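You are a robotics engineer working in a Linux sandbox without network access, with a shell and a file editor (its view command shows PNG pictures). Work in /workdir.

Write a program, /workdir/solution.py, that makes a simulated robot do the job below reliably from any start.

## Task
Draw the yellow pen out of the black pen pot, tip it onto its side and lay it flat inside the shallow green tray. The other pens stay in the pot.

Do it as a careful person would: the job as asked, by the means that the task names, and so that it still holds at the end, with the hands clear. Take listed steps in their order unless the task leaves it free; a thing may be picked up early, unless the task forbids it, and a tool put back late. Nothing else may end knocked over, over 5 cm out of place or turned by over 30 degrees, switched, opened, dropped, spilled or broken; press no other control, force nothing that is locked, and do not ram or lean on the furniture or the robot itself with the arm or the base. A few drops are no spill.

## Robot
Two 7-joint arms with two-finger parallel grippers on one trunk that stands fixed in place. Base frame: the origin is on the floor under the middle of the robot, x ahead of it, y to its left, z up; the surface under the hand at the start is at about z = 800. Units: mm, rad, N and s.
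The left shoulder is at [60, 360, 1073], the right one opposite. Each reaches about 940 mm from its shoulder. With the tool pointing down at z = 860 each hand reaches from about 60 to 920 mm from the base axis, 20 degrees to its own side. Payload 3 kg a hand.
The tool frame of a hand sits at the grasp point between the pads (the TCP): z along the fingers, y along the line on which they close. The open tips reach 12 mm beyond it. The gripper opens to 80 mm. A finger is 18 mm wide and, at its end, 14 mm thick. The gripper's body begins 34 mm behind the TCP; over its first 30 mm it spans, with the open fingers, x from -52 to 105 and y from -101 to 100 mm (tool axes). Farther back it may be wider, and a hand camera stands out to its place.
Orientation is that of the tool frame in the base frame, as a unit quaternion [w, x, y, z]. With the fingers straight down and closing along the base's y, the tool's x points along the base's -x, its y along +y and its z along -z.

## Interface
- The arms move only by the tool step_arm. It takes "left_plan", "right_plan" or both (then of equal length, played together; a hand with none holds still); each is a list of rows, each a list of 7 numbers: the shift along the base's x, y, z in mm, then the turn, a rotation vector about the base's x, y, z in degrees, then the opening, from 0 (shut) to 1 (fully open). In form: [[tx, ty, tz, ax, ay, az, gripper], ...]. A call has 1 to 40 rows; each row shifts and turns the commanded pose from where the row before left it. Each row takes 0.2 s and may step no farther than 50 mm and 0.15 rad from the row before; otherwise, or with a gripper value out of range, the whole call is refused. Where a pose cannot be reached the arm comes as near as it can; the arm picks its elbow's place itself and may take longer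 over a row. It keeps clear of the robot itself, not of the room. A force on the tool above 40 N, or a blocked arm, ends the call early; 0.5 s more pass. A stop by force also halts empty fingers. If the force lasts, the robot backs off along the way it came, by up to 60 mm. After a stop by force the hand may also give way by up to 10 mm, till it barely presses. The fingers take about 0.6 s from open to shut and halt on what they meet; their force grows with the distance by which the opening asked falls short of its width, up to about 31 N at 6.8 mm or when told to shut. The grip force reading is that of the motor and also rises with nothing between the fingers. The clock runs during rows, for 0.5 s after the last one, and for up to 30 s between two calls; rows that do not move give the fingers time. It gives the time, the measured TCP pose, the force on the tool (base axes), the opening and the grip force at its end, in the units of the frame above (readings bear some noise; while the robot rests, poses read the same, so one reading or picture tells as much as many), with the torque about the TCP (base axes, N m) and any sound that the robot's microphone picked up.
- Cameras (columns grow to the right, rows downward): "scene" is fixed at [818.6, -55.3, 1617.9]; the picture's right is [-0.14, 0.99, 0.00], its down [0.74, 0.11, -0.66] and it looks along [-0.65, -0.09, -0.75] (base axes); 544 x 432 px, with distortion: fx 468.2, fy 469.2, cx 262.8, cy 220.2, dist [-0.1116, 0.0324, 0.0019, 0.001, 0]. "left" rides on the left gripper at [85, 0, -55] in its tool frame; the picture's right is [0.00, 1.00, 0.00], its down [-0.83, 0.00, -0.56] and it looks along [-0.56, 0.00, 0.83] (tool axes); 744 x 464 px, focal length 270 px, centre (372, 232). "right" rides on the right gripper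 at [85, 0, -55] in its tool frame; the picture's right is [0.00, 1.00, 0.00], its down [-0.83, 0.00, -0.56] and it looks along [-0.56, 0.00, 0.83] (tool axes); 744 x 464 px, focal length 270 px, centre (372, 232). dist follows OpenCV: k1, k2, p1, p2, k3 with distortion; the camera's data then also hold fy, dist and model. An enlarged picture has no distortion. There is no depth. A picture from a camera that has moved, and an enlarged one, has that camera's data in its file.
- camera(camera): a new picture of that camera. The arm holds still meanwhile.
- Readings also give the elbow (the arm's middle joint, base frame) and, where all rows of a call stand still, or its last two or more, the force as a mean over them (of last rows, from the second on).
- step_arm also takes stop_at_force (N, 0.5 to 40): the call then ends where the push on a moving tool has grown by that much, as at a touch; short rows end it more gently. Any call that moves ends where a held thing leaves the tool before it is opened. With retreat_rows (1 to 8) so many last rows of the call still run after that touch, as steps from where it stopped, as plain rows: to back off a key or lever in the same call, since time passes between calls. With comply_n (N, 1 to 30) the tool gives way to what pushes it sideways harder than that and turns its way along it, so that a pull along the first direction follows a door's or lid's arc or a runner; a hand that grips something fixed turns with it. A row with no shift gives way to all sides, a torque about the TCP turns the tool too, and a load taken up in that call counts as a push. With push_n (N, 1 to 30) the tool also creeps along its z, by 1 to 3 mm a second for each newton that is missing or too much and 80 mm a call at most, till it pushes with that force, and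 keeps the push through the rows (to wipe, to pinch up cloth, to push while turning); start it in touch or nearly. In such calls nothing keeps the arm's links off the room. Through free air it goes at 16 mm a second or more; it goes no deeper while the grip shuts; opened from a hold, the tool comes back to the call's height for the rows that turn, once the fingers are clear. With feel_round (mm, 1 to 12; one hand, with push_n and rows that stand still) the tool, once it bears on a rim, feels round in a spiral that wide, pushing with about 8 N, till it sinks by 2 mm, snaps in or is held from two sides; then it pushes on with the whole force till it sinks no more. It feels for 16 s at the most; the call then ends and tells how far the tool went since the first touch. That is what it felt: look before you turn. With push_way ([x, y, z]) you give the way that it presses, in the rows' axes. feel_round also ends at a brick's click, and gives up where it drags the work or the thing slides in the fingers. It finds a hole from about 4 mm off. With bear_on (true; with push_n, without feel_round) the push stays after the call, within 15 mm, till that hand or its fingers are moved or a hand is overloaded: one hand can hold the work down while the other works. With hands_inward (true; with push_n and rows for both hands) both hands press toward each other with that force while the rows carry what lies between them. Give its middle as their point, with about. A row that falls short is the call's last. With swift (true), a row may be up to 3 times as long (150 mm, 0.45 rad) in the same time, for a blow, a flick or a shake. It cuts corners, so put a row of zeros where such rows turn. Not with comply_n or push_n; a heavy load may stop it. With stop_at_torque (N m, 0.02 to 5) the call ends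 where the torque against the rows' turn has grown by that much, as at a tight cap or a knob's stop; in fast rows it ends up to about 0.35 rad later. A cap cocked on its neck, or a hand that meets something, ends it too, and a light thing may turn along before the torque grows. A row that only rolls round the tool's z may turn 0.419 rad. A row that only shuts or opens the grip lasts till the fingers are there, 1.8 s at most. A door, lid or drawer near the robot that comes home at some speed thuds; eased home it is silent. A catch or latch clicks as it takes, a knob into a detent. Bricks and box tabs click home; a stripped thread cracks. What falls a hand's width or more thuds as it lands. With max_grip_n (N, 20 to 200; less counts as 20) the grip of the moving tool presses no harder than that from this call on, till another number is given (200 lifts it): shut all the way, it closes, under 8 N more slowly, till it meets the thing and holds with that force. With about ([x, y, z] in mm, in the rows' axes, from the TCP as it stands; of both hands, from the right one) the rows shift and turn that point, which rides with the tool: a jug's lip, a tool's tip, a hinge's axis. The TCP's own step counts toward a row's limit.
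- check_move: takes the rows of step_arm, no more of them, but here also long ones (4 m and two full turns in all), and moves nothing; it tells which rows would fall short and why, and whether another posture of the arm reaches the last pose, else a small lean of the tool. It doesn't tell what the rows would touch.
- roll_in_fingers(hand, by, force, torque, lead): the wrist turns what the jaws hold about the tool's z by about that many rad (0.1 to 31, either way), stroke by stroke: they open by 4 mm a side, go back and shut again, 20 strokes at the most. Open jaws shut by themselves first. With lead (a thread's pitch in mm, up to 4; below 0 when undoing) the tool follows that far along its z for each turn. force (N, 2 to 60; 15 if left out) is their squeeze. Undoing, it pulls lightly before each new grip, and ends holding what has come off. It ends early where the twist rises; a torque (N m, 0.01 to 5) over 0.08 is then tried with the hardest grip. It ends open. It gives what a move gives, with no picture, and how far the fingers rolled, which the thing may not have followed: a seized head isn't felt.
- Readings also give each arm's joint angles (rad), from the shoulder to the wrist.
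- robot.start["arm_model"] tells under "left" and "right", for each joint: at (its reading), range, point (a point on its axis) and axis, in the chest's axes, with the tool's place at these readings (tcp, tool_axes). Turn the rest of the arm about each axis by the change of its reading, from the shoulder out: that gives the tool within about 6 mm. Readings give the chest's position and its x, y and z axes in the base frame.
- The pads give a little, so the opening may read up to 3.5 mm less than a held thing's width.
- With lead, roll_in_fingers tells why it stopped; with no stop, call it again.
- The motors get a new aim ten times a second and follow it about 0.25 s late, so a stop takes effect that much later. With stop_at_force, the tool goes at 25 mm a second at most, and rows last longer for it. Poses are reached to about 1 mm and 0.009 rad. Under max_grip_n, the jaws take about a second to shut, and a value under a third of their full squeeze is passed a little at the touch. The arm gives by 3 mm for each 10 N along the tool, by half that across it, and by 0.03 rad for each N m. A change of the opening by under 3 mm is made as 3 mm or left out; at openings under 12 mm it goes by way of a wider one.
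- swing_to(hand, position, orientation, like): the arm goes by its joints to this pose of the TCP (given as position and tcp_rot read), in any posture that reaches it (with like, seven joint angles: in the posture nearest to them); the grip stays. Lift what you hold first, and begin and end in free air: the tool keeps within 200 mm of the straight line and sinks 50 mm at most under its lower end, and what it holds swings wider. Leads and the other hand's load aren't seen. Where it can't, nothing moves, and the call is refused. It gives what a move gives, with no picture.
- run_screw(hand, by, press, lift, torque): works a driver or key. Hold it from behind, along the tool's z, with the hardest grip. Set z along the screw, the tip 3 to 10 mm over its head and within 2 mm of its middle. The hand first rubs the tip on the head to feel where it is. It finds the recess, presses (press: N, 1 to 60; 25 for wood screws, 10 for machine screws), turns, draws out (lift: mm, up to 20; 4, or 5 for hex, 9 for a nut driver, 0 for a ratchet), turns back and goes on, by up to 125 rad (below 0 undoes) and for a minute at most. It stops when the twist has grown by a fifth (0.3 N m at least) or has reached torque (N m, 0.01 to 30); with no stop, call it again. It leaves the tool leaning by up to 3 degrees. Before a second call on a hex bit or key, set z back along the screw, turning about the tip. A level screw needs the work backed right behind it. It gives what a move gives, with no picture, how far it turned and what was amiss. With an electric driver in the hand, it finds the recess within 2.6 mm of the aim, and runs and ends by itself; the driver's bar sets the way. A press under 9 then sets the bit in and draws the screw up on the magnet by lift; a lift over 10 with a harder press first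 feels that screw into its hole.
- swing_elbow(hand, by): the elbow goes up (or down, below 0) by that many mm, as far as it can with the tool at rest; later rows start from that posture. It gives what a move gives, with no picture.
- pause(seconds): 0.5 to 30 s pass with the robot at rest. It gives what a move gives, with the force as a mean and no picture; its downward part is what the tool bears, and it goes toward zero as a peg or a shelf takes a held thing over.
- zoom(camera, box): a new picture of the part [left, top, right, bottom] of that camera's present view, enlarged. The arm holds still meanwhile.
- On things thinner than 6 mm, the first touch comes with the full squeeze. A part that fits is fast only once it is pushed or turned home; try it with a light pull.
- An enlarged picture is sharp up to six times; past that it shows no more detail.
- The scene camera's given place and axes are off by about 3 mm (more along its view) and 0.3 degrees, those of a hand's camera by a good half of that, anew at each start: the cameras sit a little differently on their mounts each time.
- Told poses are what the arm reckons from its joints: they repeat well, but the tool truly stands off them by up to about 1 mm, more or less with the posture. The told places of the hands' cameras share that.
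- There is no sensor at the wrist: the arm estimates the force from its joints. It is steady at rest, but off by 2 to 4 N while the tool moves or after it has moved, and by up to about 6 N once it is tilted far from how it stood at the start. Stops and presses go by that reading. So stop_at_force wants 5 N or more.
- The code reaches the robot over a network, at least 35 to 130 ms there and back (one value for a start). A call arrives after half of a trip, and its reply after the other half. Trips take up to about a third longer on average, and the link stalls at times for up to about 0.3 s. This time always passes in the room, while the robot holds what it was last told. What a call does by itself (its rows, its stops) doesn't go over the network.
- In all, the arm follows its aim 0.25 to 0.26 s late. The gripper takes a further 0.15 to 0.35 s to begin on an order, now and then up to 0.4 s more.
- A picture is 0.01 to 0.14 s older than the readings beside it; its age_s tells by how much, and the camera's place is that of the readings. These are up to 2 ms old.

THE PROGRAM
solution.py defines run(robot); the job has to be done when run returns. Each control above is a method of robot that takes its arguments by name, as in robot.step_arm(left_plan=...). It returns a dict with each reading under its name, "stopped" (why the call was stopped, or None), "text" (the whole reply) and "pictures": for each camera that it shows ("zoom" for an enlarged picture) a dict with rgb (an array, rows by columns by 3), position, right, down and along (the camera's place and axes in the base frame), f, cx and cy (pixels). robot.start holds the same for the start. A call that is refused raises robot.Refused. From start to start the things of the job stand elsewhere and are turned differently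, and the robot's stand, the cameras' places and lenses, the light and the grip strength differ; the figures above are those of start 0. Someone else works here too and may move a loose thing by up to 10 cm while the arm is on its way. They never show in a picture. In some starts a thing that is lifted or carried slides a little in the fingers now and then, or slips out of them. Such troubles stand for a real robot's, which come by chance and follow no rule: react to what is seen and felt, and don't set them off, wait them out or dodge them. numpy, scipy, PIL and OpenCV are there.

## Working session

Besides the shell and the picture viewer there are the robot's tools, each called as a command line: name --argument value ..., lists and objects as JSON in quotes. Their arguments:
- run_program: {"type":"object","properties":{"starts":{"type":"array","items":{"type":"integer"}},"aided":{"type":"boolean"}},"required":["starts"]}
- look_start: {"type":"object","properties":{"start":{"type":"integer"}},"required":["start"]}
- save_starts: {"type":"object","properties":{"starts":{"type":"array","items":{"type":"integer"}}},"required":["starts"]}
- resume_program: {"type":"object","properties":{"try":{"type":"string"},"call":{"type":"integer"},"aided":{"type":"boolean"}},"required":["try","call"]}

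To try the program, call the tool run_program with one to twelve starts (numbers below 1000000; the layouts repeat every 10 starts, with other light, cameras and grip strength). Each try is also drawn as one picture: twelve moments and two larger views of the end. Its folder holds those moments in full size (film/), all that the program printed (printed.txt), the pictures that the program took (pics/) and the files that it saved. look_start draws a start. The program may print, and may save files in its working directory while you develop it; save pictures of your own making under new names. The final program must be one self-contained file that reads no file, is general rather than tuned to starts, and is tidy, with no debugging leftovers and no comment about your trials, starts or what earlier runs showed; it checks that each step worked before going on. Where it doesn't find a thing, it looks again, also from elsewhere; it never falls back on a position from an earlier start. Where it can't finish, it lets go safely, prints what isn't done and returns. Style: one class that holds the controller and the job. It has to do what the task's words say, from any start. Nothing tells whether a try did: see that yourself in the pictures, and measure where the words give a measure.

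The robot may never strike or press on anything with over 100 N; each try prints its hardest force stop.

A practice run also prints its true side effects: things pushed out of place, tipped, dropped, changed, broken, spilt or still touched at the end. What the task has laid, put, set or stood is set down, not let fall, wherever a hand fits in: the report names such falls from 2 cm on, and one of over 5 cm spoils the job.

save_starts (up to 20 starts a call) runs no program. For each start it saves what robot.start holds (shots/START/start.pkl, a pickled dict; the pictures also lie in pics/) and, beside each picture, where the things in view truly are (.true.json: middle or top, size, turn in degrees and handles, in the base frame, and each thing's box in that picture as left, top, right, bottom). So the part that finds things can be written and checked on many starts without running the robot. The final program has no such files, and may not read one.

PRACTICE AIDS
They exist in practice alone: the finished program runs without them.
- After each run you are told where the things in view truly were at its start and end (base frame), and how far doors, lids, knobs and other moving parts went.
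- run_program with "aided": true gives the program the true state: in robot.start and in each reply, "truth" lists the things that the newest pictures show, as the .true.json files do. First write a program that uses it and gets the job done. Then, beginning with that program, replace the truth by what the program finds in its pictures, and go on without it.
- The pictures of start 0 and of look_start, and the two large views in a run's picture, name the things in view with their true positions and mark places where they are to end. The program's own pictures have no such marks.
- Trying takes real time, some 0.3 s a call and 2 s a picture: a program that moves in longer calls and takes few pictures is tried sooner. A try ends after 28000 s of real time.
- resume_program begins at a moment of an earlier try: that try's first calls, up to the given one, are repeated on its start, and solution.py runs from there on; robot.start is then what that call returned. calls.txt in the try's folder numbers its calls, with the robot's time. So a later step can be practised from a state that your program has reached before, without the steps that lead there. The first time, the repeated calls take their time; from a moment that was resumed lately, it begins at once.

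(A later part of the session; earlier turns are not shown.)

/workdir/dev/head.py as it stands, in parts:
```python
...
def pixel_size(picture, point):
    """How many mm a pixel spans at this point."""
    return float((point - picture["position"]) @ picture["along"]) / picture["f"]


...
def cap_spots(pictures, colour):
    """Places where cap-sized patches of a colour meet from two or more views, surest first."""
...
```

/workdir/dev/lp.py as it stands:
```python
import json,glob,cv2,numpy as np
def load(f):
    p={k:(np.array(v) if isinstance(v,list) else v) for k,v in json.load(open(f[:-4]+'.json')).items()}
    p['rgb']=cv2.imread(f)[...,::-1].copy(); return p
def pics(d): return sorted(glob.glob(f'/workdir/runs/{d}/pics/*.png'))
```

run_program --starts '[100,101,102,103,104,105,106,107,108,109]'

```text
start 100: the program ran to its end; ended at 67 s after 53 calls; force stops 0; side effects: none; picture: runs/008_start100/film.png
truly, at the start (base frame, mm): gel pen middle [425.0, 120.0, 871.0], turned 0.0 degrees; key tray middle [339.0, -332.0, 812.0], turned -107.0 degrees; art board middle [600.0, -440.0, 812.0], turned 90.0 degrees; water jug middle [626.0, 240.0, 865.0], turned -180.0 degrees; art board middle [600.0, -440.0, 807.0], turned 90.0 degrees; art board middle [600.0, -440.0, 802.0], turned 90.0 degrees; resin mould middle [570.0, -320.0, 807.0], turned 90.0 degrees; coat button middle [429.0, -588.0, 806.0], turned 11.0 degrees; gel pen middle [400.0, 146.0, 871.0], turned 90.0 degrees; gel pen middle [400.0, 95.0, 871.0], turned -90.0 degrees; wooden bead middle [372.0, -588.0, 813.0], turned 90.0 degrees; medal middle [590.0, 125.0, 806.0], turned 90.0 degrees; jewellery dish middle [590.0, 100.0, 809.0], turned 90.0 degrees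; resin mould middle [570.0, -255.0, 807.0], turned 90.0 degrees; ring middle [590.0, 75.0, 808.0], turned 90.0 degrees; gel pen middle [375.0, 120.0, 871.0], turned 180.0 degrees
truly, at the end (base frame, mm): gel pen middle [341.0, -327.0, 809.0], turned -19.0 degrees; key tray middle [339.0, -332.0, 812.0], turned -107.0 degrees; gel pen middle [400.0, 95.0, 871.0], turned -90.0 degrees; gel pen middle [375.0, 120.0, 871.0], turned 180.0 degrees; gel pen middle [400.0, 146.0, 871.0], turned 90.0 degrees; pen pot middle [400.0, 120.0, 843.0], turned 90.0 degrees; ring middle [590.0, 75.0, 808.0], turned 90.0 degrees; jewellery dish middle [590.0, 100.0, 809.0], turned 90.0 degrees; medal middle [590.0, 125.0, 806.0], turned 90.0 degrees; water jug middle [626.0, 240.0, 865.0], turned -180.0 degrees; transfer coaster middle [600.0, -70.0, 815.0], turned 90.0 degrees; transfer coaster middle [600.0, -70.0, 809.0], turned 90.0 degrees; transfer coaster middle [600.0, -70.0, 803.0], turned 90.0 degrees; foam dauber middle [700.0, 20.0, 842.0], turned 90.0 degrees; resin mould middle [570.0, -190.0, 807.0], turned 90.0 degrees; sponge middle [570.0, 380.0, 815.0]
truly, parts that move: glue gun switch turns from 0 (shut) to 50 (open) degrees: 0 at the start, 0 to 0 on the way, 0 at the end
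The yellow pen lies flat in the green tray.

start 101: the program ran to its end; ended at 67 s after 53 calls; force stops 0; side effects: none; picture: runs/008_start101/film.png
truly, at the start (base frame, mm): gel pen middle [425.0, 120.0, 871.0], turned 0.0 degrees; key tray middle [346.0, -58.0, 812.0], turned 176.0 degrees; gel pen middle [400.0, 146.0, 871.0], turned 90.0 degrees; gel pen middle [375.0, 120.0, 871.0], turned 180.0 degrees; gel pen middle [400.0, 95.0, 871.0], turned -90.0 degrees; water jug middle [626.0, 240.0, 865.0], turned -180.0 degrees; pen pot middle [400.0, 120.0, 843.0], turned 90.0 degrees; resin mould middle [570.0, -190.0, 807.0], turned 90.0 degrees; resin mould middle [570.0, -255.0, 807.0], turned 90.0 degrees; medal middle [590.0, 125.0, 806.0], turned 90.0 degrees; transfer coaster middle [600.0, -70.0, 815.0], turned 90.0 degrees; sponge middle [570.0, 380.0, 815.0]; transfer coaster middle [600.0, -70.0, 809.0], turned 90.0 degrees; jewellery dish middle [590.0, 100.0, 809.0], turned 90.0 degrees; wooden plaque middle [690.0, -260.0, 809.0], turned 90.0 degrees; transfer coaster middle [600.0, -70.0, 803.0], turned 90.0 degrees
truly, at the end (base frame, mm): gel pen middle [348.0, -52.0, 809.0], turned -101.0 degrees; key tray middle [346.0, -58.0, 812.0], turned 176.0 degrees; gel pen middle [400.0, 95.0, 871.0], turned -90.0 degrees; gel pen middle [375.0, 120.0, 871.0], turned 180.0 degrees; gel pen middle [400.0, 146.0, 871.0], turned 90.0 degrees; pen pot middle [400.0, 120.0, 843.0], turned 90.0 degrees; ring middle [590.0, 75.0, 808.0], turned 90.0 degrees; jewellery dish middle [590.0, 100.0, 809.0], turned 90.0 degrees; medal middle [590.0, 125.0, 806.0], turned 90.0 degrees; water jug middle [626.0, 240.0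, 865.0], turned -180.0 degrees; transfer coaster middle [600.0, -70.0, 815.0], turned 90.0 degrees; transfer coaster middle [600.0, -70.0, 809.0], turned 90.0 degrees; transfer coaster middle [600.0, -70.0, 803.0], turned 90.0 degrees; foam dauber middle [700.0, 20.0, 842.0], turned 90.0 degrees; sponge middle [570.0, 380.0, 815.0]; resin mould middle [570.0, -190.0, 807.0], turned 90.0 degrees
truly, parts that move: glue gun switch turns from 0 (shut) to 50 (open) degrees: 0 at the start, 0 to 0 on the way, 0 at the end
The yellow pen lies flat in the green tray.

start 102: the program ran to its end; ended at 71 s after 53 calls; force stops 0; side effects: none; picture: runs/008_start102/film.png
truly, at the start (base frame, mm): gel pen middle [425.0, 120.0, 871.0], turned 0.0 degrees; key tray middle [402.0, -73.0, 812.0], turned -3.0 degrees; gel pen middle [400.0, 145.0, 871.0], turned 90.0 degrees; water jug middle [626.0, 240.0, 865.0], turned -180.0 degrees; gel pen middle [375.0, 120.0, 871.0], turned 180.0 degrees; gel pen middle [400.0, 95.0, 871.0], turned -90.0 degrees; pen pot middle [400.0, 120.0, 843.0], turned 90.0 degrees; medal middle [590.0, 125.0, 806.0], turned 90.0 degrees; sponge middle [570.0, 380.0, 815.0]; jewellery dish middle [590.0, 100.0, 809.0], turned 90.0 degrees; resin mould middle [570.0, -190.0, 807.0], turned 90.0 degrees; uv curing lamp timer dial middle [900.0, -300.0, 959.0], turned to 0.0 degrees (shut 0.0, open 150.0); wooden plaque middle [690.0, -260.0, 809.0], turned 90.0 degrees; ring middle [590.0, 75.0, 808.0], turned 90.0 degrees; paint dish middle [710.0, -130.0, 807.0], turned 90.0 degrees; heat press switch middle [750.0, -95.0, 825.0], turned to -0.0 degrees (shut 0.0, open 50.0)
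truly, at the end (base frame, mm): gel pen middle [406.0, -71.0, 809.0], turned -95.0 degrees; key tray middle [402.0, -73.0, 812.0], turned -3.0 degrees; gel pen middle [400.0, 95.0, 871.0], turned -90.0 degrees; gel pen middle [375.0, 120.0, 871.0], turned 180.0 degrees; gel pen middle [400.0, 145.0, 871.0], turned 90.0 degrees; pen pot middle [400.0, 120.0, 843.0], turned 90.0 degrees; ring middle [590.0, 75.0, 808.0], turned 90.0 degrees; jewellery dish middle [590.0, 100.0, 809.0], turned 90.0 degrees; medal middle [590.0, 125.0, 806.0], turned 90.0 degrees; water jug middle [626.0, 240.0, 865.0], turned -180.0 degrees; transfer coaster middle [600.0, -70.0, 815.0], turned 90.0 degrees; transfer coaster middle [600.0, -70.0, 809.0], turned 90.0 degrees; transfer coaster middle [600.0, -70.0, 803.0], turned 90.0 degrees; foam dauber middle [700.0, 20.0, 842.0], turned 90.0 degrees; sponge middle [570.0, 380.0, 815.0]; resin mould middle [570.0, -190.0, 807.0], turned 90.0 degrees
truly, parts that move: uv curing lamp timer dial turns from 0 (shut) to 150 (open) degrees: 0 at the start, 0 to 0 on the way, 0 at the end; heat press switch turns from 0 (shut) to 50 (open) degrees: -0 at the start, -0 to -0 on the way, -0 at the end; glue gun switch turns from 0 (shut) to 50 (open) degrees: 0 at the start, 0 to 0 on the way, 0 at the end
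The yellow pen lies flat in the green tray.

start 103: the program ran to its end; ended at 85 s after 72 calls; force stops 0; side effects: none; picture: runs/008_start103/film.png
truly, at the start (base frame, mm): gel pen middle [475.0, 120.0, 871.0], turned 0.0 degrees; key tray middle [404.0, -412.0, 812.0], turned 174.0 degrees; gel pen middle [450.0, 95.0, 871.0], turned -90.0 degrees; gel pen middle [425.0, 120.0, 871.0], turned 180.0 degrees; gel pen middle [450.0, 146.0, 871.0], turned 90.0 degrees; pen pot middle [450.0, 120.0, 843.0], turned 90.0 degrees; wooden bead middle [422.0, -588.0, 813.0], turned 90.0 degrees; coat button middle [479.0, -588.0, 806.0], turned 11.0 degrees; letter cube middle [362.0, -586.0, 812.0], turned 106.0 degrees; sorting tray middle [420.0, -620.0, 808.0], turned 90.0 degrees; transfer coaster middle [650.0, -70.0, 815.0], turned 90.0 degrees; transfer coaster middle [650.0, -70.0, 809.0], turned 90.0 degrees; art board middle [650.0, -440.0, 812.0], turned 90.0 degrees; ring middle [640.0, 75.0, 808.0], turned 90.0 degrees; wooden bead middle [477.0, -653.0, 813.0], turned 90.0 degrees; art board middle [650.0, -440.0, 807.0], turned 90.0 degrees
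truly, at the end (base frame, mm): gel pen middle [411.0, -410.0, 809.0], turned -96.0 degrees; key tray middle [404.0, -412.0, 812.0], turned 174.0 degrees; gel pen middle [450.0, 95.0, 871.0], turned -90.0 degrees; gel pen middle [425.0, 120.0, 871.0], turned 180.0 degrees; gel pen middle [450.0, 146.0, 871.0], turned 90.0 degrees; pen pot middle [450.0, 120.0, 843.0], turned 90.0 degrees; ring middle [640.0, 75.0, 808.0], turned 90.0 degrees; jewellery dish middle [640.0, 100.0, 809.0], turned 90.0 degrees; medal middle [640.0, 125.0, 806.0], turned 90.0 degrees; water jug middle [676.0, 240.0, 865.0], turned -180.0 degrees; transfer coaster middle [650.0, -70.0, 815.0], turned 90.0 degrees; transfer coaster middle [650.0, -70.0, 809.0], turned 90.0 degrees; transfer coaster middle [650.0, -70.0, 803.0], turned 90.0 degrees; foam dauber middle [750.0, 20.0, 842.0], turned 90.0 degrees; resin mould middle [620.0, -190.0, 807.0], turned 90.0 degrees; sponge middle [620.0, 380.0, 815.0]
The yellow pen lies flat in the green tray.

start 104: the program ran to its end; ended at 68 s after 56 calls; force stops 0; side effects: none; picture: runs/008_start104/film.png
truly, at the start (base frame, mm): gel pen middle [475.0, 120.0, 871.0], turned 0.0 degrees; key tray middle [381.0, -215.0, 812.0], turned 8.0 degrees; water jug middle [676.0, 240.0, 865.0], turned -180.0 degrees; gel pen middle [450.0, 146.0, 871.0], turned 90.0 degrees; gel pen middle [450.0, 95.0, 871.0], turned -90.0 degrees; resin mould middle [620.0, -255.0, 807.0], turned 90.0 degrees; resin mould middle [620.0, -190.0, 807.0], turned 90.0 degrees; gel pen middle [425.0, 120.0, 871.0], turned 180.0 degrees; medal middle [640.0, 125.0, 806.0], turned 90.0 degrees; resin mould middle [620.0, -320.0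, 807.0], turned 90.0 degrees; jewellery dish middle [640.0, 100.0, 809.0], turned 90.0 degrees; pen pot middle [450.0, 120.0, 843.0], turned 90.0 degrees; ring middle [640.0, 75.0, 808.0], turned 90.0 degrees; sponge middle [620.0, 380.0, 815.0]; transfer coaster middle [650.0, -70.0, 815.0], turned 90.0 degrees; transfer coaster middle [650.0, -70.0, 809.0], turned 90.0 degrees
truly, at the end (base frame, mm): gel pen middle [382.0, -215.0, 809.0], turned -83.0 degrees; key tray middle [381.0, -215.0, 812.0], turned 8.0 degrees; gel pen middle [450.0, 95.0, 871.0], turned -90.0 degrees; gel pen middle [425.0, 120.0, 871.0], turned 180.0 degrees; gel pen middle [450.0, 146.0, 871.0], turned 90.0 degrees; pen pot middle [450.0, 120.0, 843.0], turned 90.0 degrees; ring middle [640.0, 75.0, 808.0], turned 90.0 degrees; jewellery dish middle [640.0, 100.0, 809.0], turned 90.0 degrees; medal middle [640.0, 125.0, 806.0], turned 90.0 degrees; water jug middle [676.0, 240.0, 865.0], turned -180.0 degrees; transfer coaster middle [650.0, -70.0, 815.0], turned 90.0 degrees; transfer coaster middle [650.0, -70.0, 809.0], turned 90.0 degrees; transfer coaster middle [650.0, -70.0, 803.0], turned 90.0 degrees; foam dauber middle [750.0, 20.0, 842.0], turned 90.0 degrees; resin mould middle [620.0, -190.0, 807.0], turned 90.0 degrees; sponge middle [620.0, 380.0, 815.0]
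The yellow pen lies flat in the green tray.

start 105: the program ran to its end; ended at 87 s after 71 calls; force stops 0; side effects: none; picture: runs/008_start105/film.png
truly, at the start (base frame, mm): gel pen middle [375.0, 120.0, 871.0], turned 0.0 degrees; key tray middle [341.0, -294.0, 812.0], turned 146.0 degrees; gel pen middle [350.0, 95.0, 871.0], turned -90.0 degrees; gel pen middle [325.0, 120.0, 871.0], turned 180.0 degrees; gel pen middle [350.0, 146.0, 871.0], turned 90.0 degrees; pen pot middle [350.0, 120.0, 843.0], turned 90.0 degrees; resin mould middle [520.0, -320.0, 807.0], turned 90.0 degrees; art board middle [550.0, -440.0, 812.0], turned 90.0 degrees; art board middle [550.0, -440.0, 807.0], turned 90.0 degrees; resin mould middle [520.0, -255.0, 807.0], turned 90.0 degrees; art board middle [550.0, -440.0, 802.0], turned 90.0 degrees; resin mould middle [520.0, -190.0, 807.0], turned 90.0 degrees; ring middle [540.0, 75.0, 808.0], turned 90.0 degrees; jewellery dish middle [540.0, 100.0, 809.0], turned 90.0 degrees; coat button middle [379.0, -588.0, 806.0], turned 11.0 degrees; transfer coaster middle [550.0, -70.0, 815.0], turned 90.0 degrees
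truly, at the end (base frame, mm): gel pen middle [343.0, -293.0, 809.0], turned -127.0 degrees; key tray middle [341.0, -294.0, 812.0], turned 146.0 degrees; gel pen middle [350.0, 95.0, 871.0], turned -90.0 degrees; gel pen middle [325.0, 120.0, 871.0], turned 180.0 degrees; gel pen middle [350.0, 146.0, 871.0], turned 90.0 degrees; pen pot middle [350.0, 120.0, 843.0], turned 90.0 degrees; ring middle [540.0, 75.0, 808.0], turned 90.0 degrees; jewellery dish middle [540.0, 100.0, 809.0], turned 90.0 degrees; medal middle [540.0, 125.0, 806.0], turned 90.0 degrees; water jug middle [576.0, 240.0, 865.0], turned -180.0 degrees; transfer coaster middle [550.0, -70.0, 815.0], turned 90.0 degrees; transfer coaster middle [550.0, -70.0, 809.0], turned 90.0 degrees; transfer coaster middle [550.0, -70.0, 803.0], turned 90.0 degrees; foam dauber middle [650.0, 20.0, 842.0], turned 90.0 degrees; glue gun switch middle [546.0, 760.0, 930.0], turned to 0.0 degrees (shut 0.0, open 50.0); badge blank middle [500.0, 530.0, 802.0], turned -90.0 degrees
truly, parts that move: heat press switch turns from 0 (shut) to 50 (open) degrees: -0 at the start, -0 to -0 on the way, -0 at the end; glue gun switch turns from 0 (shut) to 50 (open) degrees: 0 at the start, 0 to 0 on the way, 0 at the end
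The yellow pen lies flat in the green tray.

start 106: the program ran to its end; ended at 69 s after 53 calls; force stops 0; side effects: none; picture: runs/008_start106/film.png
truly, at the start (base frame, mm): gel pen middle [425.0, 70.0, 871.0], turned 0.0 degrees; key tray middle [429.0, -174.0, 812.0], turned 81.0 degrees; water jug middle [626.0, 190.0, 865.0], turned -180.0 degrees; gel pen middle [400.0, 96.0, 871.0], turned 90.0 degrees; medal middle [590.0, 75.0, 806.0], turned 90.0 degrees; sponge middle [570.0, 330.0, 815.0]; gel pen middle [400.0, 45.0, 871.0], turned -90.0 degrees; jewellery dish middle [590.0, 50.0, 809.0], turned 90.0 degrees; gel pen middle [375.0, 70.0, 871.0], turned 180.0 degrees; ring middle [590.0, 25.0, 808.0], turned 90.0 degrees; pen pot middle [400.0, 70.0, 843.0], turned 90.0 degrees; resin mould middle [570.0, -370.0, 807.0], turned 90.0 degrees; resin mould middle [570.0, -305.0, 807.0], turned 90.0 degrees; settled paint pot middle [720.0, 350.0, 823.0], turned 94.0 degrees; foam dauber middle [700.0, -30.0, 842.0], turned 90.0 degrees; resin mould middle [570.0, -240.0, 807.0], turned 90.0 degrees
truly, at the end (base frame, mm): gel pen middle [432.0, -172.0, 809.0], turned -11.0 degrees; key tray middle [429.0, -174.0, 812.0], turned 81.0 degrees; gel pen middle [400.0, 45.0, 871.0], turned -90.0 degrees; gel pen middle [375.0, 70.0, 871.0], turned 180.0 degrees; gel pen middle [400.0, 96.0, 871.0], turned 90.0 degrees; pen pot middle [400.0, 70.0, 843.0], turned 90.0 degrees; ring middle [590.0, 25.0, 808.0], turned 90.0 degrees; jewellery dish middle [590.0, 50.0, 809.0], turned 90.0 degrees; medal middle [590.0, 75.0, 806.0], turned 90.0 degrees; water jug middle [626.0, 190.0, 865.0], turned -180.0 degrees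; transfer coaster middle [600.0, -120.0, 815.0], turned 90.0 degrees; transfer coaster middle [600.0, -120.0, 809.0], turned 90.0 degrees; transfer coaster middle [600.0, -120.0, 803.0], turned 90.0 degrees; foam dauber middle [700.0, -30.0, 842.0], turned 90.0 degrees; glue gun switch middle [596.0, 710.0, 930.0], turned to 0.0 degrees (shut 0.0, open 50.0); sponge middle [570.0, 330.0, 815.0]
truly, parts that move: glue gun switch turns from 0 (shut) to 50 (open) degrees: 0 at the start, 0 to 0 on the way, 0 at the end; glue gun trigger slides from 0 (shut) to 11 (open) mm: -0 at the start, -0 to -0 on the way, -0 at the end; heat press switch turns from 0 (shut) to 50 (open) degrees: -0 at the start, -0 to -0 on the way, -0 at the end
The yellow pen lies flat in the green tray.

start 107: the program ran to its end; ended at 69 s after 53 calls; force stops 0; side effects: none; picture: runs/008_start107/film.png
truly, at the start (base frame, mm): gel pen middle [425.0, 170.0, 871.0], turned 0.0 degrees; key tray middle [335.0, -149.0, 812.0], turned 74.0 degrees; resin mould middle [570.0, -205.0, 807.0], turned 90.0 degrees; resin mould middle [570.0, -140.0, 807.0], turned 90.0 degrees; water jug middle [626.0, 290.0, 865.0], turned -180.0 degrees; resin mould middle [570.0, -270.0, 807.0], turned 90.0 degrees; wooden plaque middle [690.0, -210.0, 809.0], turned 90.0 degrees; transfer coaster middle [600.0, -20.0, 815.0], turned 90.0 degrees; transfer coaster middle [600.0, -20.0, 809.0], turned 90.0 degrees; transfer coaster middle [600.0, -20.0, 803.0], turned 90.0 degrees; paint dish middle [710.0, -80.0, 807.0], turned 90.0 degrees; sponge middle [570.0, 430.0, 815.0]; gel pen middle [400.0, 195.0, 871.0], turned 90.0 degrees; heat press switch middle [750.0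, -45.0, 825.0], turned to -0.0 degrees (shut 0.0, open 50.0); uv curing lamp start button middle [834.0, -310.0, 912.0], slid to -0.0 (shut 0.0, open 2.0); art board middle [600.0, -390.0, 812.0], turned 90.0 degrees
truly, at the end (base frame, mm): gel pen middle [337.0, -147.0, 809.0], turned -17.0 degrees; key tray middle [335.0, -149.0, 812.0], turned 74.0 degrees; gel pen middle [400.0, 145.0, 871.0], turned -90.0 degrees; gel pen middle [375.0, 170.0, 871.0], turned -180.0 degrees; gel pen middle [400.0, 196.0, 871.0], turned 90.0 degrees; pen pot middle [400.0, 170.0, 843.0], turned 90.0 degrees; ring middle [590.0, 125.0, 808.0], turned 90.0 degrees; jewellery dish middle [590.0, 150.0, 809.0], turned 90.0 degrees; medal middle [590.0, 175.0, 806.0], turned 90.0 degrees; water jug middle [626.0, 290.0, 865.0], turned -180.0 degrees; transfer coaster middle [600.0, -20.0, 815.0], turned 90.0 degrees; transfer coaster middle [600.0, -20.0, 809.0], turned 90.0 degrees; transfer coaster middle [600.0, -20.0, 803.0], turned 90.0 degrees; foam dauber middle [700.0, 70.0, 842.0], turned 90.0 degrees; sponge middle [570.0, 430.0, 815.0]; resin mould middle [570.0, -140.0, 807.0], turned 90.0 degrees
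truly, parts that move: heat press switch turns from 0 (shut) to 50 (open) degrees: -0 at the start, -0 to -0 on the way, -0 at the end; uv curing lamp start button slides from 0 (shut) to 2 (open) mm: -0 at the start, -0 to -0 on the way, -0 at the end
The yellow pen lies flat in the green tray.

start 108: the program ran to its end; ended at 66 s after 58 calls; force stops 0; side effects: none; picture: runs/008_start108/film.png
truly, at the start (base frame, mm): gel pen middle [475.0, 170.0, 871.0], turned 0.0 degrees; key tray middle [350.0, -116.0, 812.0], turned 90.0 degrees; water jug middle [676.0, 290.0, 865.0], turned -180.0 degrees; gel pen middle [450.0, 195.0, 871.0], turned 90.0 degrees; medal middle [640.0, 175.0, 806.0], turned 90.0 degrees; jewellery dish middle [640.0, 150.0, 809.0], turned 90.0 degrees; resin mould middle [620.0, -140.0, 807.0], turned 90.0 degrees; gel pen middle [450.0, 145.0, 871.0], turned -90.0 degrees; resin mould middle [620.0, -205.0, 807.0], turned 90.0 degrees; ring middle [640.0, 125.0, 808.0], turned 90.0 degrees; gel pen middle [425.0, 170.0, 871.0], turned 180.0 degrees; sponge middle [620.0, 430.0, 815.0]; resin mould middle [620.0, -270.0, 807.0], turned 90.0 degrees; pen pot middle [450.0, 170.0, 843.0], turned 90.0 degrees; transfer coaster middle [650.0, -20.0, 815.0], turned 90.0 degrees; transfer coaster middle [650.0, -20.0, 809.0], turned 90.0 degrees
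truly, at the end (base frame, mm): gel pen middle [351.0, -116.0, 809.0], turned -1.0 degrees; key tray middle [350.0, -117.0, 812.0], turned 90.0 degrees; gel pen middle [450.0, 145.0, 871.0], turned -90.0 degrees; gel pen middle [425.0, 170.0, 871.0], turned 180.0 degrees; gel pen middle [450.0, 195.0, 871.0], turned 90.0 degrees; pen pot middle [450.0, 170.0, 843.0], turned 90.0 degrees; ring middle [640.0, 125.0, 808.0], turned 90.0 degrees; jewellery dish middle [640.0, 150.0, 809.0], turned 90.0 degrees; medal middle [640.0, 175.0, 806.0], turned 90.0 degrees; water jug middle [676.0, 290.0, 865.0], turned -180.0 degrees; transfer coaster middle [650.0, -20.0, 815.0], turned 90.0 degrees; transfer coaster middle [650.0, -20.0, 809.0], turned 90.0 degrees; transfer coaster middle [650.0, -20.0, 803.0], turned 90.0 degrees; foam dauber middle [750.0, 70.0, 842.0], turned 90.0 degrees; resin mould middle [620.0, -140.0, 807.0], turned 90.0 degrees; sponge middle [620.0, 430.0, 815.0]
truly, parts that move: heat press switch turns from 0 (shut) to 50 (open) degrees: -0 at the start, -0 to -0 on the way, -0 at the end
The yellow pen lies flat in the green tray.

start 109: the program ran to its end; ended at 68 s after 53 calls; force stops 0; side effects: none; picture: runs/008_start109/film.png
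truly, at the start (base frame, mm): gel pen middle [375.0, 120.0, 871.0], turned 0.0 degrees; key tray middle [278.0, -133.0, 812.0], turned -80.0 degrees; water jug middle [576.0, 240.0, 865.0], turned -180.0 degrees; resin mould middle [520.0, -190.0, 807.0], turned 90.0 degrees; medal middle [540.0, 125.0, 806.0], turned 90.0 degrees; resin mould middle [520.0, -255.0, 807.0], turned 90.0 degrees; jewellery dish middle [540.0, 100.0, 809.0], turned 90.0 degrees; ring middle [540.0, 75.0, 808.0], turned 90.0 degrees; gel pen middle [350.0, 145.0, 871.0], turned 90.0 degrees; transfer coaster middle [550.0, -70.0, 815.0], turned 90.0 degrees; transfer coaster middle [550.0, -70.0, 809.0], turned 90.0 degrees; gel pen middle [350.0, 95.0, 871.0], turned -90.0 degrees; resin mould middle [520.0, -320.0, 807.0], turned 90.0 degrees; transfer coaster middle [550.0, -70.0, 803.0], turned 90.0 degrees; wooden plaque middle [640.0, -260.0, 809.0], turned 90.0 degrees; gel pen middle [325.0, 120.0, 871.0], turned 180.0 degrees
truly, at the end (base frame, mm): gel pen middle [276.0, -133.0, 809.0], turned 7.0 degrees; key tray middle [278.0, -133.0, 812.0], turned -80.0 degrees; gel pen middle [350.0, 95.0, 871.0], turned -90.0 degrees; gel pen middle [325.0, 120.0, 871.0], turned 180.0 degrees; gel pen middle [350.0, 145.0, 871.0], turned 90.0 degrees; pen pot middle [350.0, 120.0, 843.0], turned 90.0 degrees; ring middle [540.0, 75.0, 808.0], turned 90.0 degrees; jewellery dish middle [540.0, 100.0, 809.0], turned 90.0 degrees; medal middle [540.0, 125.0, 806.0], turned 90.0 degrees; water jug middle [576.0, 240.0, 865.0], turned -180.0 degrees; transfer coaster middle [550.0, -70.0, 815.0], turned 90.0 degrees; transfer coaster middle [550.0, -70.0, 809.0], turned 90.0 degrees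; transfer coaster middle [550.0, -70.0, 803.0], turned 90.0 degrees; foam dauber middle [650.0, 20.0, 842.0], turned 90.0 degrees; glue gun switch middle [546.0, 760.0, 930.0], turned to 0.0 degrees (shut 0.0, open 50.0); badge blank middle [500.0, 530.0, 802.0], turned -90.0 degrees
truly, parts that move: heat press switch turns from 0 (shut) to 50 (open) degrees: -0 at the start, -0 to -0 on the way, -0 at the end; glue gun switch turns from 0 (shut) to 50 (open) degrees: 0 at the start, 0 to 0 on the way, 0 at the end
The yellow pen lies flat in the green tray.
```

```bash
cd /workdir; for s in 103 105 108; do echo == $s; grep -vE 'camera|zoom' runs/008_start$s/trace.txt | cut -c1-170; done
```

```text
== 103
1 l 2.8 [330.4, 179.6, 1170.5] w 79.9 q [ 0.5 -0.8  0.   2.5  0.   1.4  0.6]  
1 r 2.8 [330.3, -180.3, 1170.1] w 79.9 q [ 0.  -0.8  0.4  2.5  0.3  1.5  0.3]  
5 l 6.2 [339.2, 520.9, 1174.7] w 79.9 q [ 0.5 -1.1 -0.7  2.4 -0.6  1.6 -0.7]  
7 r 7.9 [395.7, -189.8, 1045.4] w 79.9 q [ 0.  -0.5  0.4  2.6  0.3  1.   0. ]  
11 r 12.0 [499.6, -263.1, 1045.1] w 79.9 q [ 0.1 -0.3  0.1  2.4  0.   1.  -1.4]  
15 r 14.7 [434.4, -245.9, 1045.1] w 79.9 q [ 0.1 -0.5  0.2  2.6  0.1  1.  -0.8]  
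19 r 19.5 [417.0, -99.3, 1044.8] w 79.9 q [-0.1 -0.4  0.7  2.4  0.3  1.   1.1]  
  >> inspect None
22 l 21.1 [340.2, 519.9, 1175.8] w 79.9 q [ 0.5 -1.1 -0.7  2.4 -0.6  1.6 -0.7]  
24 r 25.0 [450.3, 95.1, 1066.6] w 79.9 q [ 0.   0.2  0.9  1.9 -0.2  1.1  0.3]  
28 r 29.1 [500.0, 85.8, 1067.0] w 79.9 q [-0.1  0.4  1.1  1.7 -0.4  1.2 -1. ]  
  >> inspect ([476.1, 120.9, 870.2], [0.16, -0.0, 0.99], 2, ['orange', 'red', 'green'], [450.7, 123.2, 800.0])
31 check right hand would fall short: row 4 (row 4: the arm is stretched; short by 8.0 mm and 0.14 rad; another posture of the arm reaches the last pose)
32 check right hand would fall short: row 4, 5 (row 4: the arm is stretched; short by 19.0 mm and 0.367 rad; another posture of the arm reaches the last pose)
  >> plan_place ([410.1, -410.7, 804.0], -6, 1)
  >> plan_grip (159, 47.5, 32.0, 1)
35 r 32.1 [500.0, 85.7, 1067.1] w 31.7 q [-0.1  0.4  1.1  1.7 -0.4  1.2 -1. ]  
36 r 37.0 [556.5, 91.5, 1033.9] w 31.7 q [ 0.1  1.3  1.2  0.8  0.   1.9 -1.8]  
38 r 38.9 [526.2, 102.7, 964.6] w 31.7 q [-0.   1.3  1.1  1.1  0.   1.8 -1.9]  
41 r 42.1 [491.4, 115.7, 925.2] w 31.7 q [-0.1  1.3  1.1  1.2 -0.   1.6 -1.9]  
42 r 44.1 [485.5, 118.4, 918.6] w 31.7 q [-0.1  1.3  1.1  1.3 -0.   1.6 -1.9]  
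44 r 45.6 [485.4, 118.4, 918.6] w 10.2 q [-0.1  1.3  1.1  1.3 -0.   1.6 -1.9]  
45 r 47.0 [483.6, 118.6, 929.0] w 10.2 q [-0.1  1.3  1.2  1.3 -0.   1.6 -1.9]  
46 r 49.3 [484.7, 118.5, 1030.1] w 10.2 q [-0.1  1.2  1.2  1.3  0.1  1.7 -1.8]  
47 r 51.5 [520.2, 104.2, 1041.8] w 10.2 q [-0.1  0.9  1.2  1.3 -0.3  1.6 -1.8]  
  >> plan_place ([410.1, -410.7, 804.0], -6, 1)
49 r 59.0 [459.3, -415.7, 926.8] w 10.2 q [-0.9  0.1  0.7  2.4 -0.1  1.2  0. ]  
  >> tray_below ([405.7, -410.5, 800.0], 175)
51 r 61.0 [459.5, -415.0, 861.7] w 10.2 q [-0.9  0.3  0.7  2.4 -0.2  1.   0.1]  
53 r 63.2 [458.6, -415.7, 830.4] w 10.2 q [-0.8  0.3  0.7  2.4 -0.3  1.   0.2]  
54 r 65.0 [459.2, -415.2, 822.0] w 10.2 q [-0.8  0.4  0.7  2.4 -0.3  1.   0.2]  
55 r 66.2 [459.1, -415.2, 822.1] w 26.1 q [-0.8  0.4  0.7  2.4 -0.3  1.   0.2]  
56 r 69.2 [459.3, -415.5, 1044.6] w 26.1 q [-0.9 -0.2  0.8  2.2  0.1  1.5 -0.1]  
58 r 71.4 [370.5, -386.1, 1044.7] w 26.1 q [-0.7 -0.9  0.6  2.8  0.5  1.2 -0.2]  
62 r 75.5 [415.5, -500.1, 1045.4] w 26.1 q [-0.6 -0.5  0.2  2.6  0.1  1.  -1.6]  
  >> inspect ([413.1, -410.1, 807.5], [1.0, -0.1, 0.01], 2, ['orange', 'red', 'green'], [450.7, 123.2, 800.0])
PRINT The yellow pen lies flat in the green tray.
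66 r 80.7 [420.4, 97.8, 1063.1] w 26.1 q [-1.1 -0.3  1.8  1.9  0.4  1.1 -0.1]  
70 r 84.8 [471.2, 89.4, 1062.8] w 26.1 q [-1.4 -0.3  2.1  1.8  0.3  1.1 -1.5]  
== 105
1 l 2.2 [329.9, 179.9, 1169.5] w 80.1 q [ 0.7 -0.8 -0.1  2.5 -0.   1.4  0.6]  
1 r 2.2 [329.7, -180.4, 1169.8] w 80.1 q [ 0.2 -0.8  0.3  2.5  0.2  1.4  0.4]  
5 l 5.5 [340.1, 520.5, 1175.7] w 80.1 q [ 0.6 -1.1 -0.7  2.4 -0.6  1.7 -0.6]  
7 r 7.1 [301.6, -197.6, 1044.7] w 80.1 q [ 0.3 -0.9  0.2  2.9  0.2  1.1  0.1]  
11 r 11.1 [413.0, -261.1, 1044.9] w 80.1 q [ 0.5 -0.5 -0.2  2.7 -0.1  1.  -1.4]  
15 r 13.7 [345.9, -249.0, 1044.6] w 80.1 q [ 0.4 -0.8 -0.   2.8 -0.   1.1 -0.7]  
19 r 19.2 [313.6, -107.0, 1045.0] w 80.1 q [ 0.2 -0.7  0.6  2.7  0.4  1.1  1.1]  
  >> inspect None
22 l 21.6 [340.0, 520.0, 1175.5] w 80.1 q [ 0.6 -1.1 -0.7  2.4 -0.6  1.7 -0.6]  
24 r 25.4 [355.9, 90.3, 1068.8] w 80.1 q [ 0.3 -0.   0.7  2.1  0.   1.1  0.2]  
28 r 29.4 [405.6, 87.2, 1069.0] w 80.1 q [ 0.3  0.1  0.7  2.  -0.   1.1 -1.3]  
  >> inspect ([375.4, 121.2, 872.6], [0.14, -0.02, 0.99], 2, ['orange', 'red', 'green'], [349.5, 123.7, 800.0])
  >> plan_place ([343.9, -293.6, 804.0], -34, 1)
  >> plan_grip (165, 47.5, 32.0, 1)
33 r 32.6 [405.5, 87.3, 1069.0] w 32.1 q [ 0.3  0.1  0.7  2.  -0.   1.1 -1.3]  
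34 r 37.4 [457.0, 99.5, 1036.3] w 32.1 q [ 0.1  0.8  0.8  1.4  0.4  1.8 -2.1]  
36 r 39.2 [425.8, 107.8, 967.5] w 32.1 q [ 0.1  0.9  0.8  1.5  0.4  1.6 -2.2]  
39 r 42.3 [391.4, 116.4, 928.9] w 32.1 q [ 0.1  0.9  0.8  1.6  0.4  1.5 -2.2]  
40 r 44.5 [384.5, 119.1, 920.7] w 32.1 q [ 0.1  0.9  0.8  1.6  0.4  1.5 -2.2]  
42 r 45.9 [384.5, 119.0, 920.8] w 9.9 q [ 0.1  0.9  0.8  1.6  0.4  1.5 -2.2]  
43 r 47.3 [382.9, 118.7, 930.3] w 9.9 q [ 0.1  0.9  0.8  1.7  0.4  1.5 -2.2]  
44 r 49.6 [383.3, 118.9, 1033.5] w 9.9 q [ 0.   0.7  0.9  1.6  0.5  1.6 -2.1]  
45 r 51.6 [421.5, 107.9, 1043.5] w 9.9 q [ 0.1  0.4  0.8  1.7  0.2  1.4 -2.1]  
  >> plan_place ([343.9, -293.6, 804.0], -34, 1)
47 r 60.2 [384.6, -318.5, 927.8] w 10.2 q [-0.4 -0.2  0.4  2.7  0.4  1.1  0.3]  
48 r 61.2 [384.4, -321.3, 926.9] w 10.2 q [-0.4 -0.2  0.4  2.7  0.4  1.1  0.3]  
  >> tray_below ([343.5, -293.3, 800.0], 145)
50 r 63.1 [384.5, -321.5, 861.4] w 10.2 q [-0.4 -0.   0.4  2.7  0.4  0.9  0.3]  
52 r 65.3 [384.4, -321.4, 830.9] w 10.2 q [-0.4  0.1  0.4  2.7  0.3  0.8  0.3]  
53 r 67.0 [384.2, -321.5, 821.6] w 10.2 q [-0.4  0.1  0.4  2.7  0.3  0.8  0.3]  
54 r 68.4 [383.9, -321.4, 821.3] w 26.2 q [-0.4  0.1  0.4  2.7  0.3  0.7  0.3]  
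55 r 71.3 [384.3, -320.7, 1045.1] w 26.2 q [-0.4 -0.4  0.4  2.5  0.4  1.5  0.4]  
57 r 74.3 [290.6, -317.3, 1044.8] w 26.2 q [-0.2 -1.1  0.3  3.   0.3  1.3 -0. ]  
61 r 78.3 [363.6, -414.3, 1045.3] w 26.2 q [-0.  -0.8 -0.2  2.8 -0.1  1.1 -1.4]  
  >> inspect ([343.1, -292.2, 809.4], [0.82, -0.58, 0.04], 2, ['orange', 'red', 'green'], [349.5, 123.7, 800.0])
PRINT The yellow pen lies flat in the green tray.
65 r 83.0 [323.2, 94.0, 1062.7] w 26.2 q [ 0.2 -0.1  0.8  2.2  0.1  1.   0.1]  
69 r 86.9 [374.2, 92.9, 1062.7] w 26.2 q [ 0.3  0.   0.7  2.1 -0.   1.1 -1.3]  
== 108
1 l 3.0 [329.5, 179.7, 1169.3] w 80.0 q [ 0.3 -0.8  0.2  2.5  0.2  1.4  0.4]  
1 r 3.0 [329.8, -179.9, 1170.1] w 80.0 q [ 0.4 -0.8  0.2  2.5  0.1  1.4  0.5]  
5 l 6.4 [339.8, 520.6, 1175.8] w 80.0 q [ 0.3 -0.9 -0.5  2.5 -0.4  1.5 -0.9]  
7 r 9.6 [455.1, 144.3, 1063.5] w 80.0 q [ 0.6  0.3  0.4  1.7 -0.1  1.2  0.3]  
11 r 13.8 [504.7, 136.2, 1063.9] w 80.0 q [ 0.4  0.4  0.5  1.6 -0.2  1.2 -1.1]  
  >> inspect ([476.1, 170.1, 871.0], [0.15, -0.01, 0.99], 2, ['orange', 'red', 'green'], [450.7, 171.9, 800.0])
14 check right hand would fall short: row 4, 5 (row 4: the arm is stretched; short by 17.0 mm and 0.349 rad; another posture of the arm reaches the last pose)
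15 check right hand would fall short: row 3, 4, 5, 6, 8 (row 3: the arm is stretched; short by 9.0 mm and 0.192 rad; another posture of the arm reaches the las
16 check right hand would fall short: row 3, 4, 5, 6, 7, 8, 9, 10 (row 3: the arm is stretched; short by 16.0 mm and 0.332 rad; another posture of the arm reac
17 check right hand would fall short: row 3 (row 3: the arm is stretched; short by 4.0 mm and 0.087 rad; another posture of the arm reaches the last pose)
18 check right hand would fall short: row 3, 4, 5, 6, 7, 8, 9, 10 (row 3: the arm is stretched; short by 21.0 mm and 0.436 rad; no clear posture reaches the la
  >> plan_place ([351.0, -117.0, 804.0], 90, 1)
  >> plan_grip (134, 47.5, 22.0, 1)
21 r 17.1 [504.5, 136.4, 1063.9] w 22.4 q [ 0.4  0.4  0.5  1.6 -0.2  1.2 -1.1]  
22 r 20.7 [535.7, 114.6, 1037.0] w 22.4 q [-0.1  0.8  0.8  1.5  0.6  1.3 -1.9]  
24 r 22.6 [513.0, 136.6, 967.6] w 22.4 q [-0.   0.8  0.8  1.6  0.6  1.2 -2. ]  
27 r 25.8 [488.7, 161.8, 926.8] w 22.4 q [ 0.   0.9  0.8  1.6  0.6  1.1 -2. ]  
28 r 27.8 [483.0, 165.6, 919.9] w 22.4 q [ 0.   0.9  0.8  1.6  0.6  1.1 -2. ]  
30 r 29.1 [483.0, 165.6, 920.0] w 10.5 q [ 0.   0.9  0.8  1.6  0.6  1.1 -2. ]  
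31 r 30.5 [483.1, 165.9, 929.1] w 10.5 q [ 0.   0.9  0.8  1.6  0.6  1.1 -2. ]  
32 r 32.9 [481.8, 165.8, 1032.9] w 10.5 q [-0.   0.7  0.9  1.6  0.7  1.2 -1.9]  
33 r 35.0 [510.5, 137.0, 1042.3] w 10.5 q [ 0.2  0.6  0.7  1.5  0.2  1.2 -1.6]  
  >> plan_place ([351.0, -117.0, 804.0], 90, 1)
35 r 39.5 [350.7, -67.6, 926.8] w 10.5 q [ 0.3  0.   0.6  2.4 -0.3  1.1 -0.5]  
  >> tray_below ([353.0, -114.0, 800.0], 90)
37 r 41.5 [350.6, -67.3, 862.1] w 10.5 q [ 0.3  0.2  0.5  2.4 -0.5  1.  -0.3]  
39 r 43.7 [351.3, -68.4, 830.5] w 10.7 q [ 0.4  0.3  0.5  2.4 -0.5  0.9 -0.3]  
40 r 45.5 [350.9, -67.4, 822.1] w 10.5 q [ 0.4  0.3  0.5  2.4 -0.6  0.9 -0.2]  
41 r 46.9 [350.9, -67.6, 821.3] w 26.5 q [ 0.4  0.3  0.5  2.4 -0.6  0.9 -0.2]  
42 r 49.9 [350.6, -67.6, 1046.2] w 26.5 q [ 0.3 -0.2  0.5  2.3 -0.2  1.4 -0.6]  
44 r 53.7 [273.3, -121.7, 1044.4] w 26.5 q [ 0.4 -0.8  0.4  2.8  0.3  1.1 -0.1]  
48 r 57.8 [392.0, -152.5, 1044.3] w 26.5 q [ 0.5 -0.4  0.   2.6  0.   1.  -1.5]  
  >> inspect ([352.2, -114.5, 805.1], [0.01, 1.0, -0.01], 2, ['orange', 'red', 'green'], [450.7, 171.9, 800.0])
PRINT The yellow pen lies flat in the green tray.
52 r 61.9 [421.3, 144.9, 1063.5] w 26.5 q [ 0.6  0.2  0.3  1.8 -0.1  1.1  0.2]  
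56 r 66.0 [473.0, 139.2, 1063.6] w 26.5 q [ 0.5  0.3  0.5  1.7 -0.2  1.2 -1.2]  
```

View /workdir/runs/008_start103/film.png

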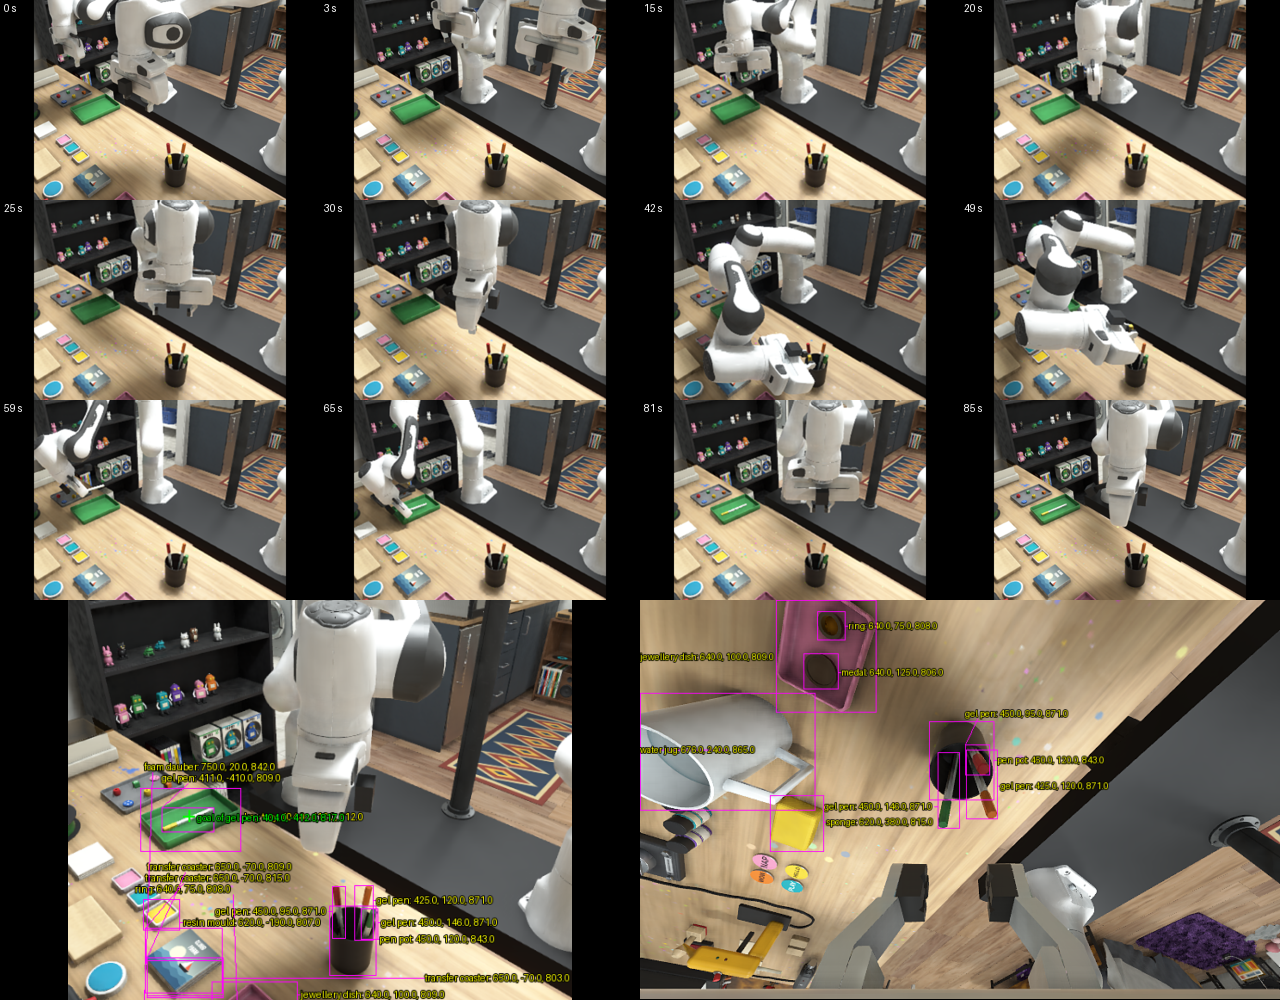

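```bash
cd /workdir/dev && cat > sp.py <<'E'
import sys,glob,numpy as np,cv2
from lp import *
exec(open('head.py').read())
for d in sorted(glob.glob('/workdir/runs/00[78]_*')):
    d=d.split('/')[-1]
    ps=[load(f) for f in pics(d) if 2<=int(f.split('/')[-1][:3])<=4]
    print(d,len(ps),[(np.round(s.point).astype(int).tolist(),len(s.seen),round(s.gap,1),[np.round(p.sides*pixel_size(p.picture,s.point)).astype(int).tolist() for p in s.seen]) for s in cap_spots(ps,'yellow')][:4])
E
ls /workdir/runs/008_start103/pics | head -20; python3 sp.py
```

```text
000_left.json
000_left.png
000_right.json
000_right.png
000_scene.json
000_scene.png
002_right.json
002_right.png
003_left.json
003_left.png
004_scene.json
004_scene.png
008_right.json
008_right.png
009_zoom.json
009_zoom.png
013_right.json
013_right.png
014_zoom.json
014_zoom.png
007_start15 3 [([383, 118, 920], 3, np.float64(4.1), [[18, 37], [12, 27], [12, 31]]), ([452, -153, 802], 2, np.float64(2.4), [[9, 10], [5, 9]]), ([395, -162, 802], 2, np.float64(3.0), [[8, 8], [8, 12]])]
007_start21 3 [([434, 118, 915], 3, np.float64(0.9), [[15, 37], [12, 30], [12, 32]]), ([430, -149, 817], 2, np.float64(4.8), [[8, 8], [5, 28]])]
007_start32 3 [([431, 122, 923], 3, np.float64(1.4), [[14, 37], [11, 27], [15, 24]])]
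007_start43 3 [([486, 125, 918], 3, np.float64(2.1), [[16, 38], [13, 30], [12, 31]])]
008_start100 3 [([431, 122, 922], 2, np.float64(0.5), [[15, 38], [12, 29]]), ([444, -162, 797], 2, np.float64(1.5), [[9, 10], [8, 10]])]
008_start101 3 [([434, 120, 920], 3, np.float64(0.7), [[16, 37], [12, 30], [15, 32]]), ([499, -151, 802], 2, np.float64(0.0), [[9, 9], [9, 11]]), ([498, -129, 800], 2, np.float64(0.4), [[7, 10], [8, 12]]), ([483, -132, 826], 2, np.float64(0.9), [[7, 10], [9, 10]])]
008_start102 3 [([431, 121, 921], 3, np.float64(2.6), [[14, 37], [12, 29], [12, 32]]), ([443, 138, 905], 2, np.float64(1.0), [[15, 39], [12, 33]])]
008_start103 3 [([492, -164, 802], 3, np.float64(0.9), [[7, 9], [7, 7], [7, 7]]), ([481, 120, 922], 3, np.float64(1.6), [[15, 38], [13, 31], [19, 27]]), ([374, -476, 933], 2, np.float64(4.8), [[15, 20], [10, 46]])]
008_start104 3 [([480, 122, 922], 2, np.float64(0.1), [[15, 37], [12, 31]]), ([495, -163, 795], 2, np.float64(1.5), [[7, 9], [7, 9]])]
008_start105 3 [([395, -164, 804], 3, np.float64(1.9), [[8, 8], [7, 10], [6, 8]]), ([383, 119, 924], 3, np.float64(2.6), [[17, 38], [13, 28], [17, 24]]), ([450, -153, 804], 2, np.float64(0.2), [[9, 9], [9, 10]]), ([422, -152, 858], 2, np.float64(4.9), [[8, 8], [5, 7]])]
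008_start106 3 [([431, 68, 925], 2, np.float64(1.3), [[15, 35], [13, 30]])]
008_start107 3 [([433, 167, 919], 3, np.float64(1.0), [[14, 39], [12, 31], [11, 31]]), ([442, -115, 800], 2, np.float64(0.1), [[9, 10], [9, 10]])]
008_start108 3 [([484, 170, 918], 3, np.float64(1.4), [[15, 41], [11, 29], [12, 30]]), ([497, -115, 793], 2, np.float64(0.0), [[7, 9], [7, 7]])]
008_start109 3 [([390, 118, 912], 2, np.float64(1.1), [[13, 28], [13, 33]]), ([395, -164, 797], 2, np.float64(1.8), [[8, 8], [8, 8]]), ([453, -155, 796], 2, np.float64(2.0), [[9, 9], [9, 9]]), ([383, 121, 925], 2, np.float64(2.0), [[17, 39], [12, 26]])]
```

```bash
cd /workdir/dev && ls /workdir/runs/008_start103/pics | grep png | tr '\n' ' '; python3 - <<'E'
import cv2,numpy as np
a=cv2.imread('/workdir/runs/008_start103/pics/050_right.png'); b=cv2.imread('/workdir/runs/008_start103/pics/052_right.png')
c=cv2.imread('/workdir/runs/008_start108/pics/036_right.png'); d=cv2.imread('/workdir/runs/008_start108/pics/038_right.png')
cv2.imwrite('/workdir/pics/m.png',np.vstack([np.hstack([a,b]),np.hstack([c,d])]))
E
```

```text
000_left.png 000_right.png 000_scene.png 002_right.png 003_left.png 004_scene.png 008_right.png 009_zoom.png 013_right.png 014_zoom.png 018_right.png 019_zoom.png 022_right.png 023_zoom.png 029_right.png 030_zoom.png 033_right.png 034_zoom.png 043_right.png 045_right.png 046_zoom.png 050_right.png 059_right.png 061_right.png 070_right.png 071_zoom.png 074_right.png 075_zoom.png 079_right.png 080_zoom.png 083_right.png 084_zoom.png [ WARN:0@0.019] global loadsave.cpp:275 findDecoder imread_('/workdir/runs/008_start103/pics/052_right.png'): can't open/read file: check file path/integrity
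[ WARN:0@0.019] global loadsave.cpp:275 findDecoder imread_('/workdir/runs/008_start108/pics/036_right.png'): can't open/read file: check file path/integrity
[ WARN:0@0.019] global loadsave.cpp:275 findDecoder imread_('/workdir/runs/008_start108/pics/038_right.png'): can't open/read file: check file path/integrity
Traceback (most recent call last):
  File "<stdin>", line 4, in <module>
ValueError: all the input arrays must have same number of dimensions, but the array at index 0 has 3 dimension(s) and the array at index 1 has 1 dimension(s)
```

View /workdir/pics/m.png

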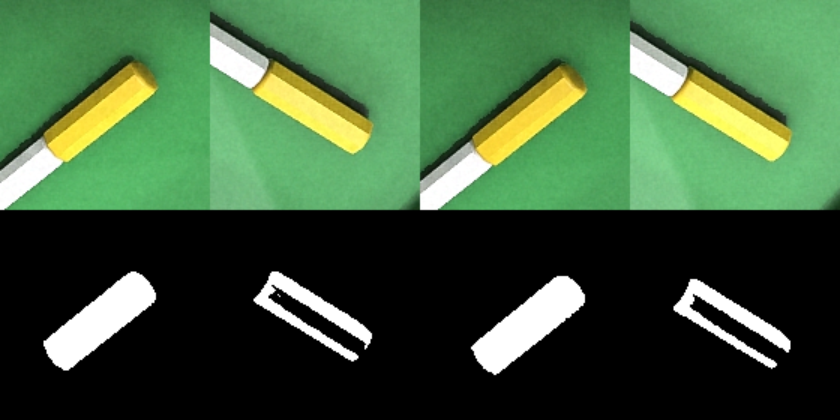

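```bash
cd /workdir/dev && python3 - <<'E'
import cv2,numpy as np
r=lambda n:cv2.imread('/workdir/runs/008_start103/pics/%03d_right.png'%n)
cv2.imwrite('/workdir/pics/m.png',np.vstack([np.hstack([r(45),r(50)]),np.hstack([r(59),r(61)])]))
E
```

```text
(no output)
```

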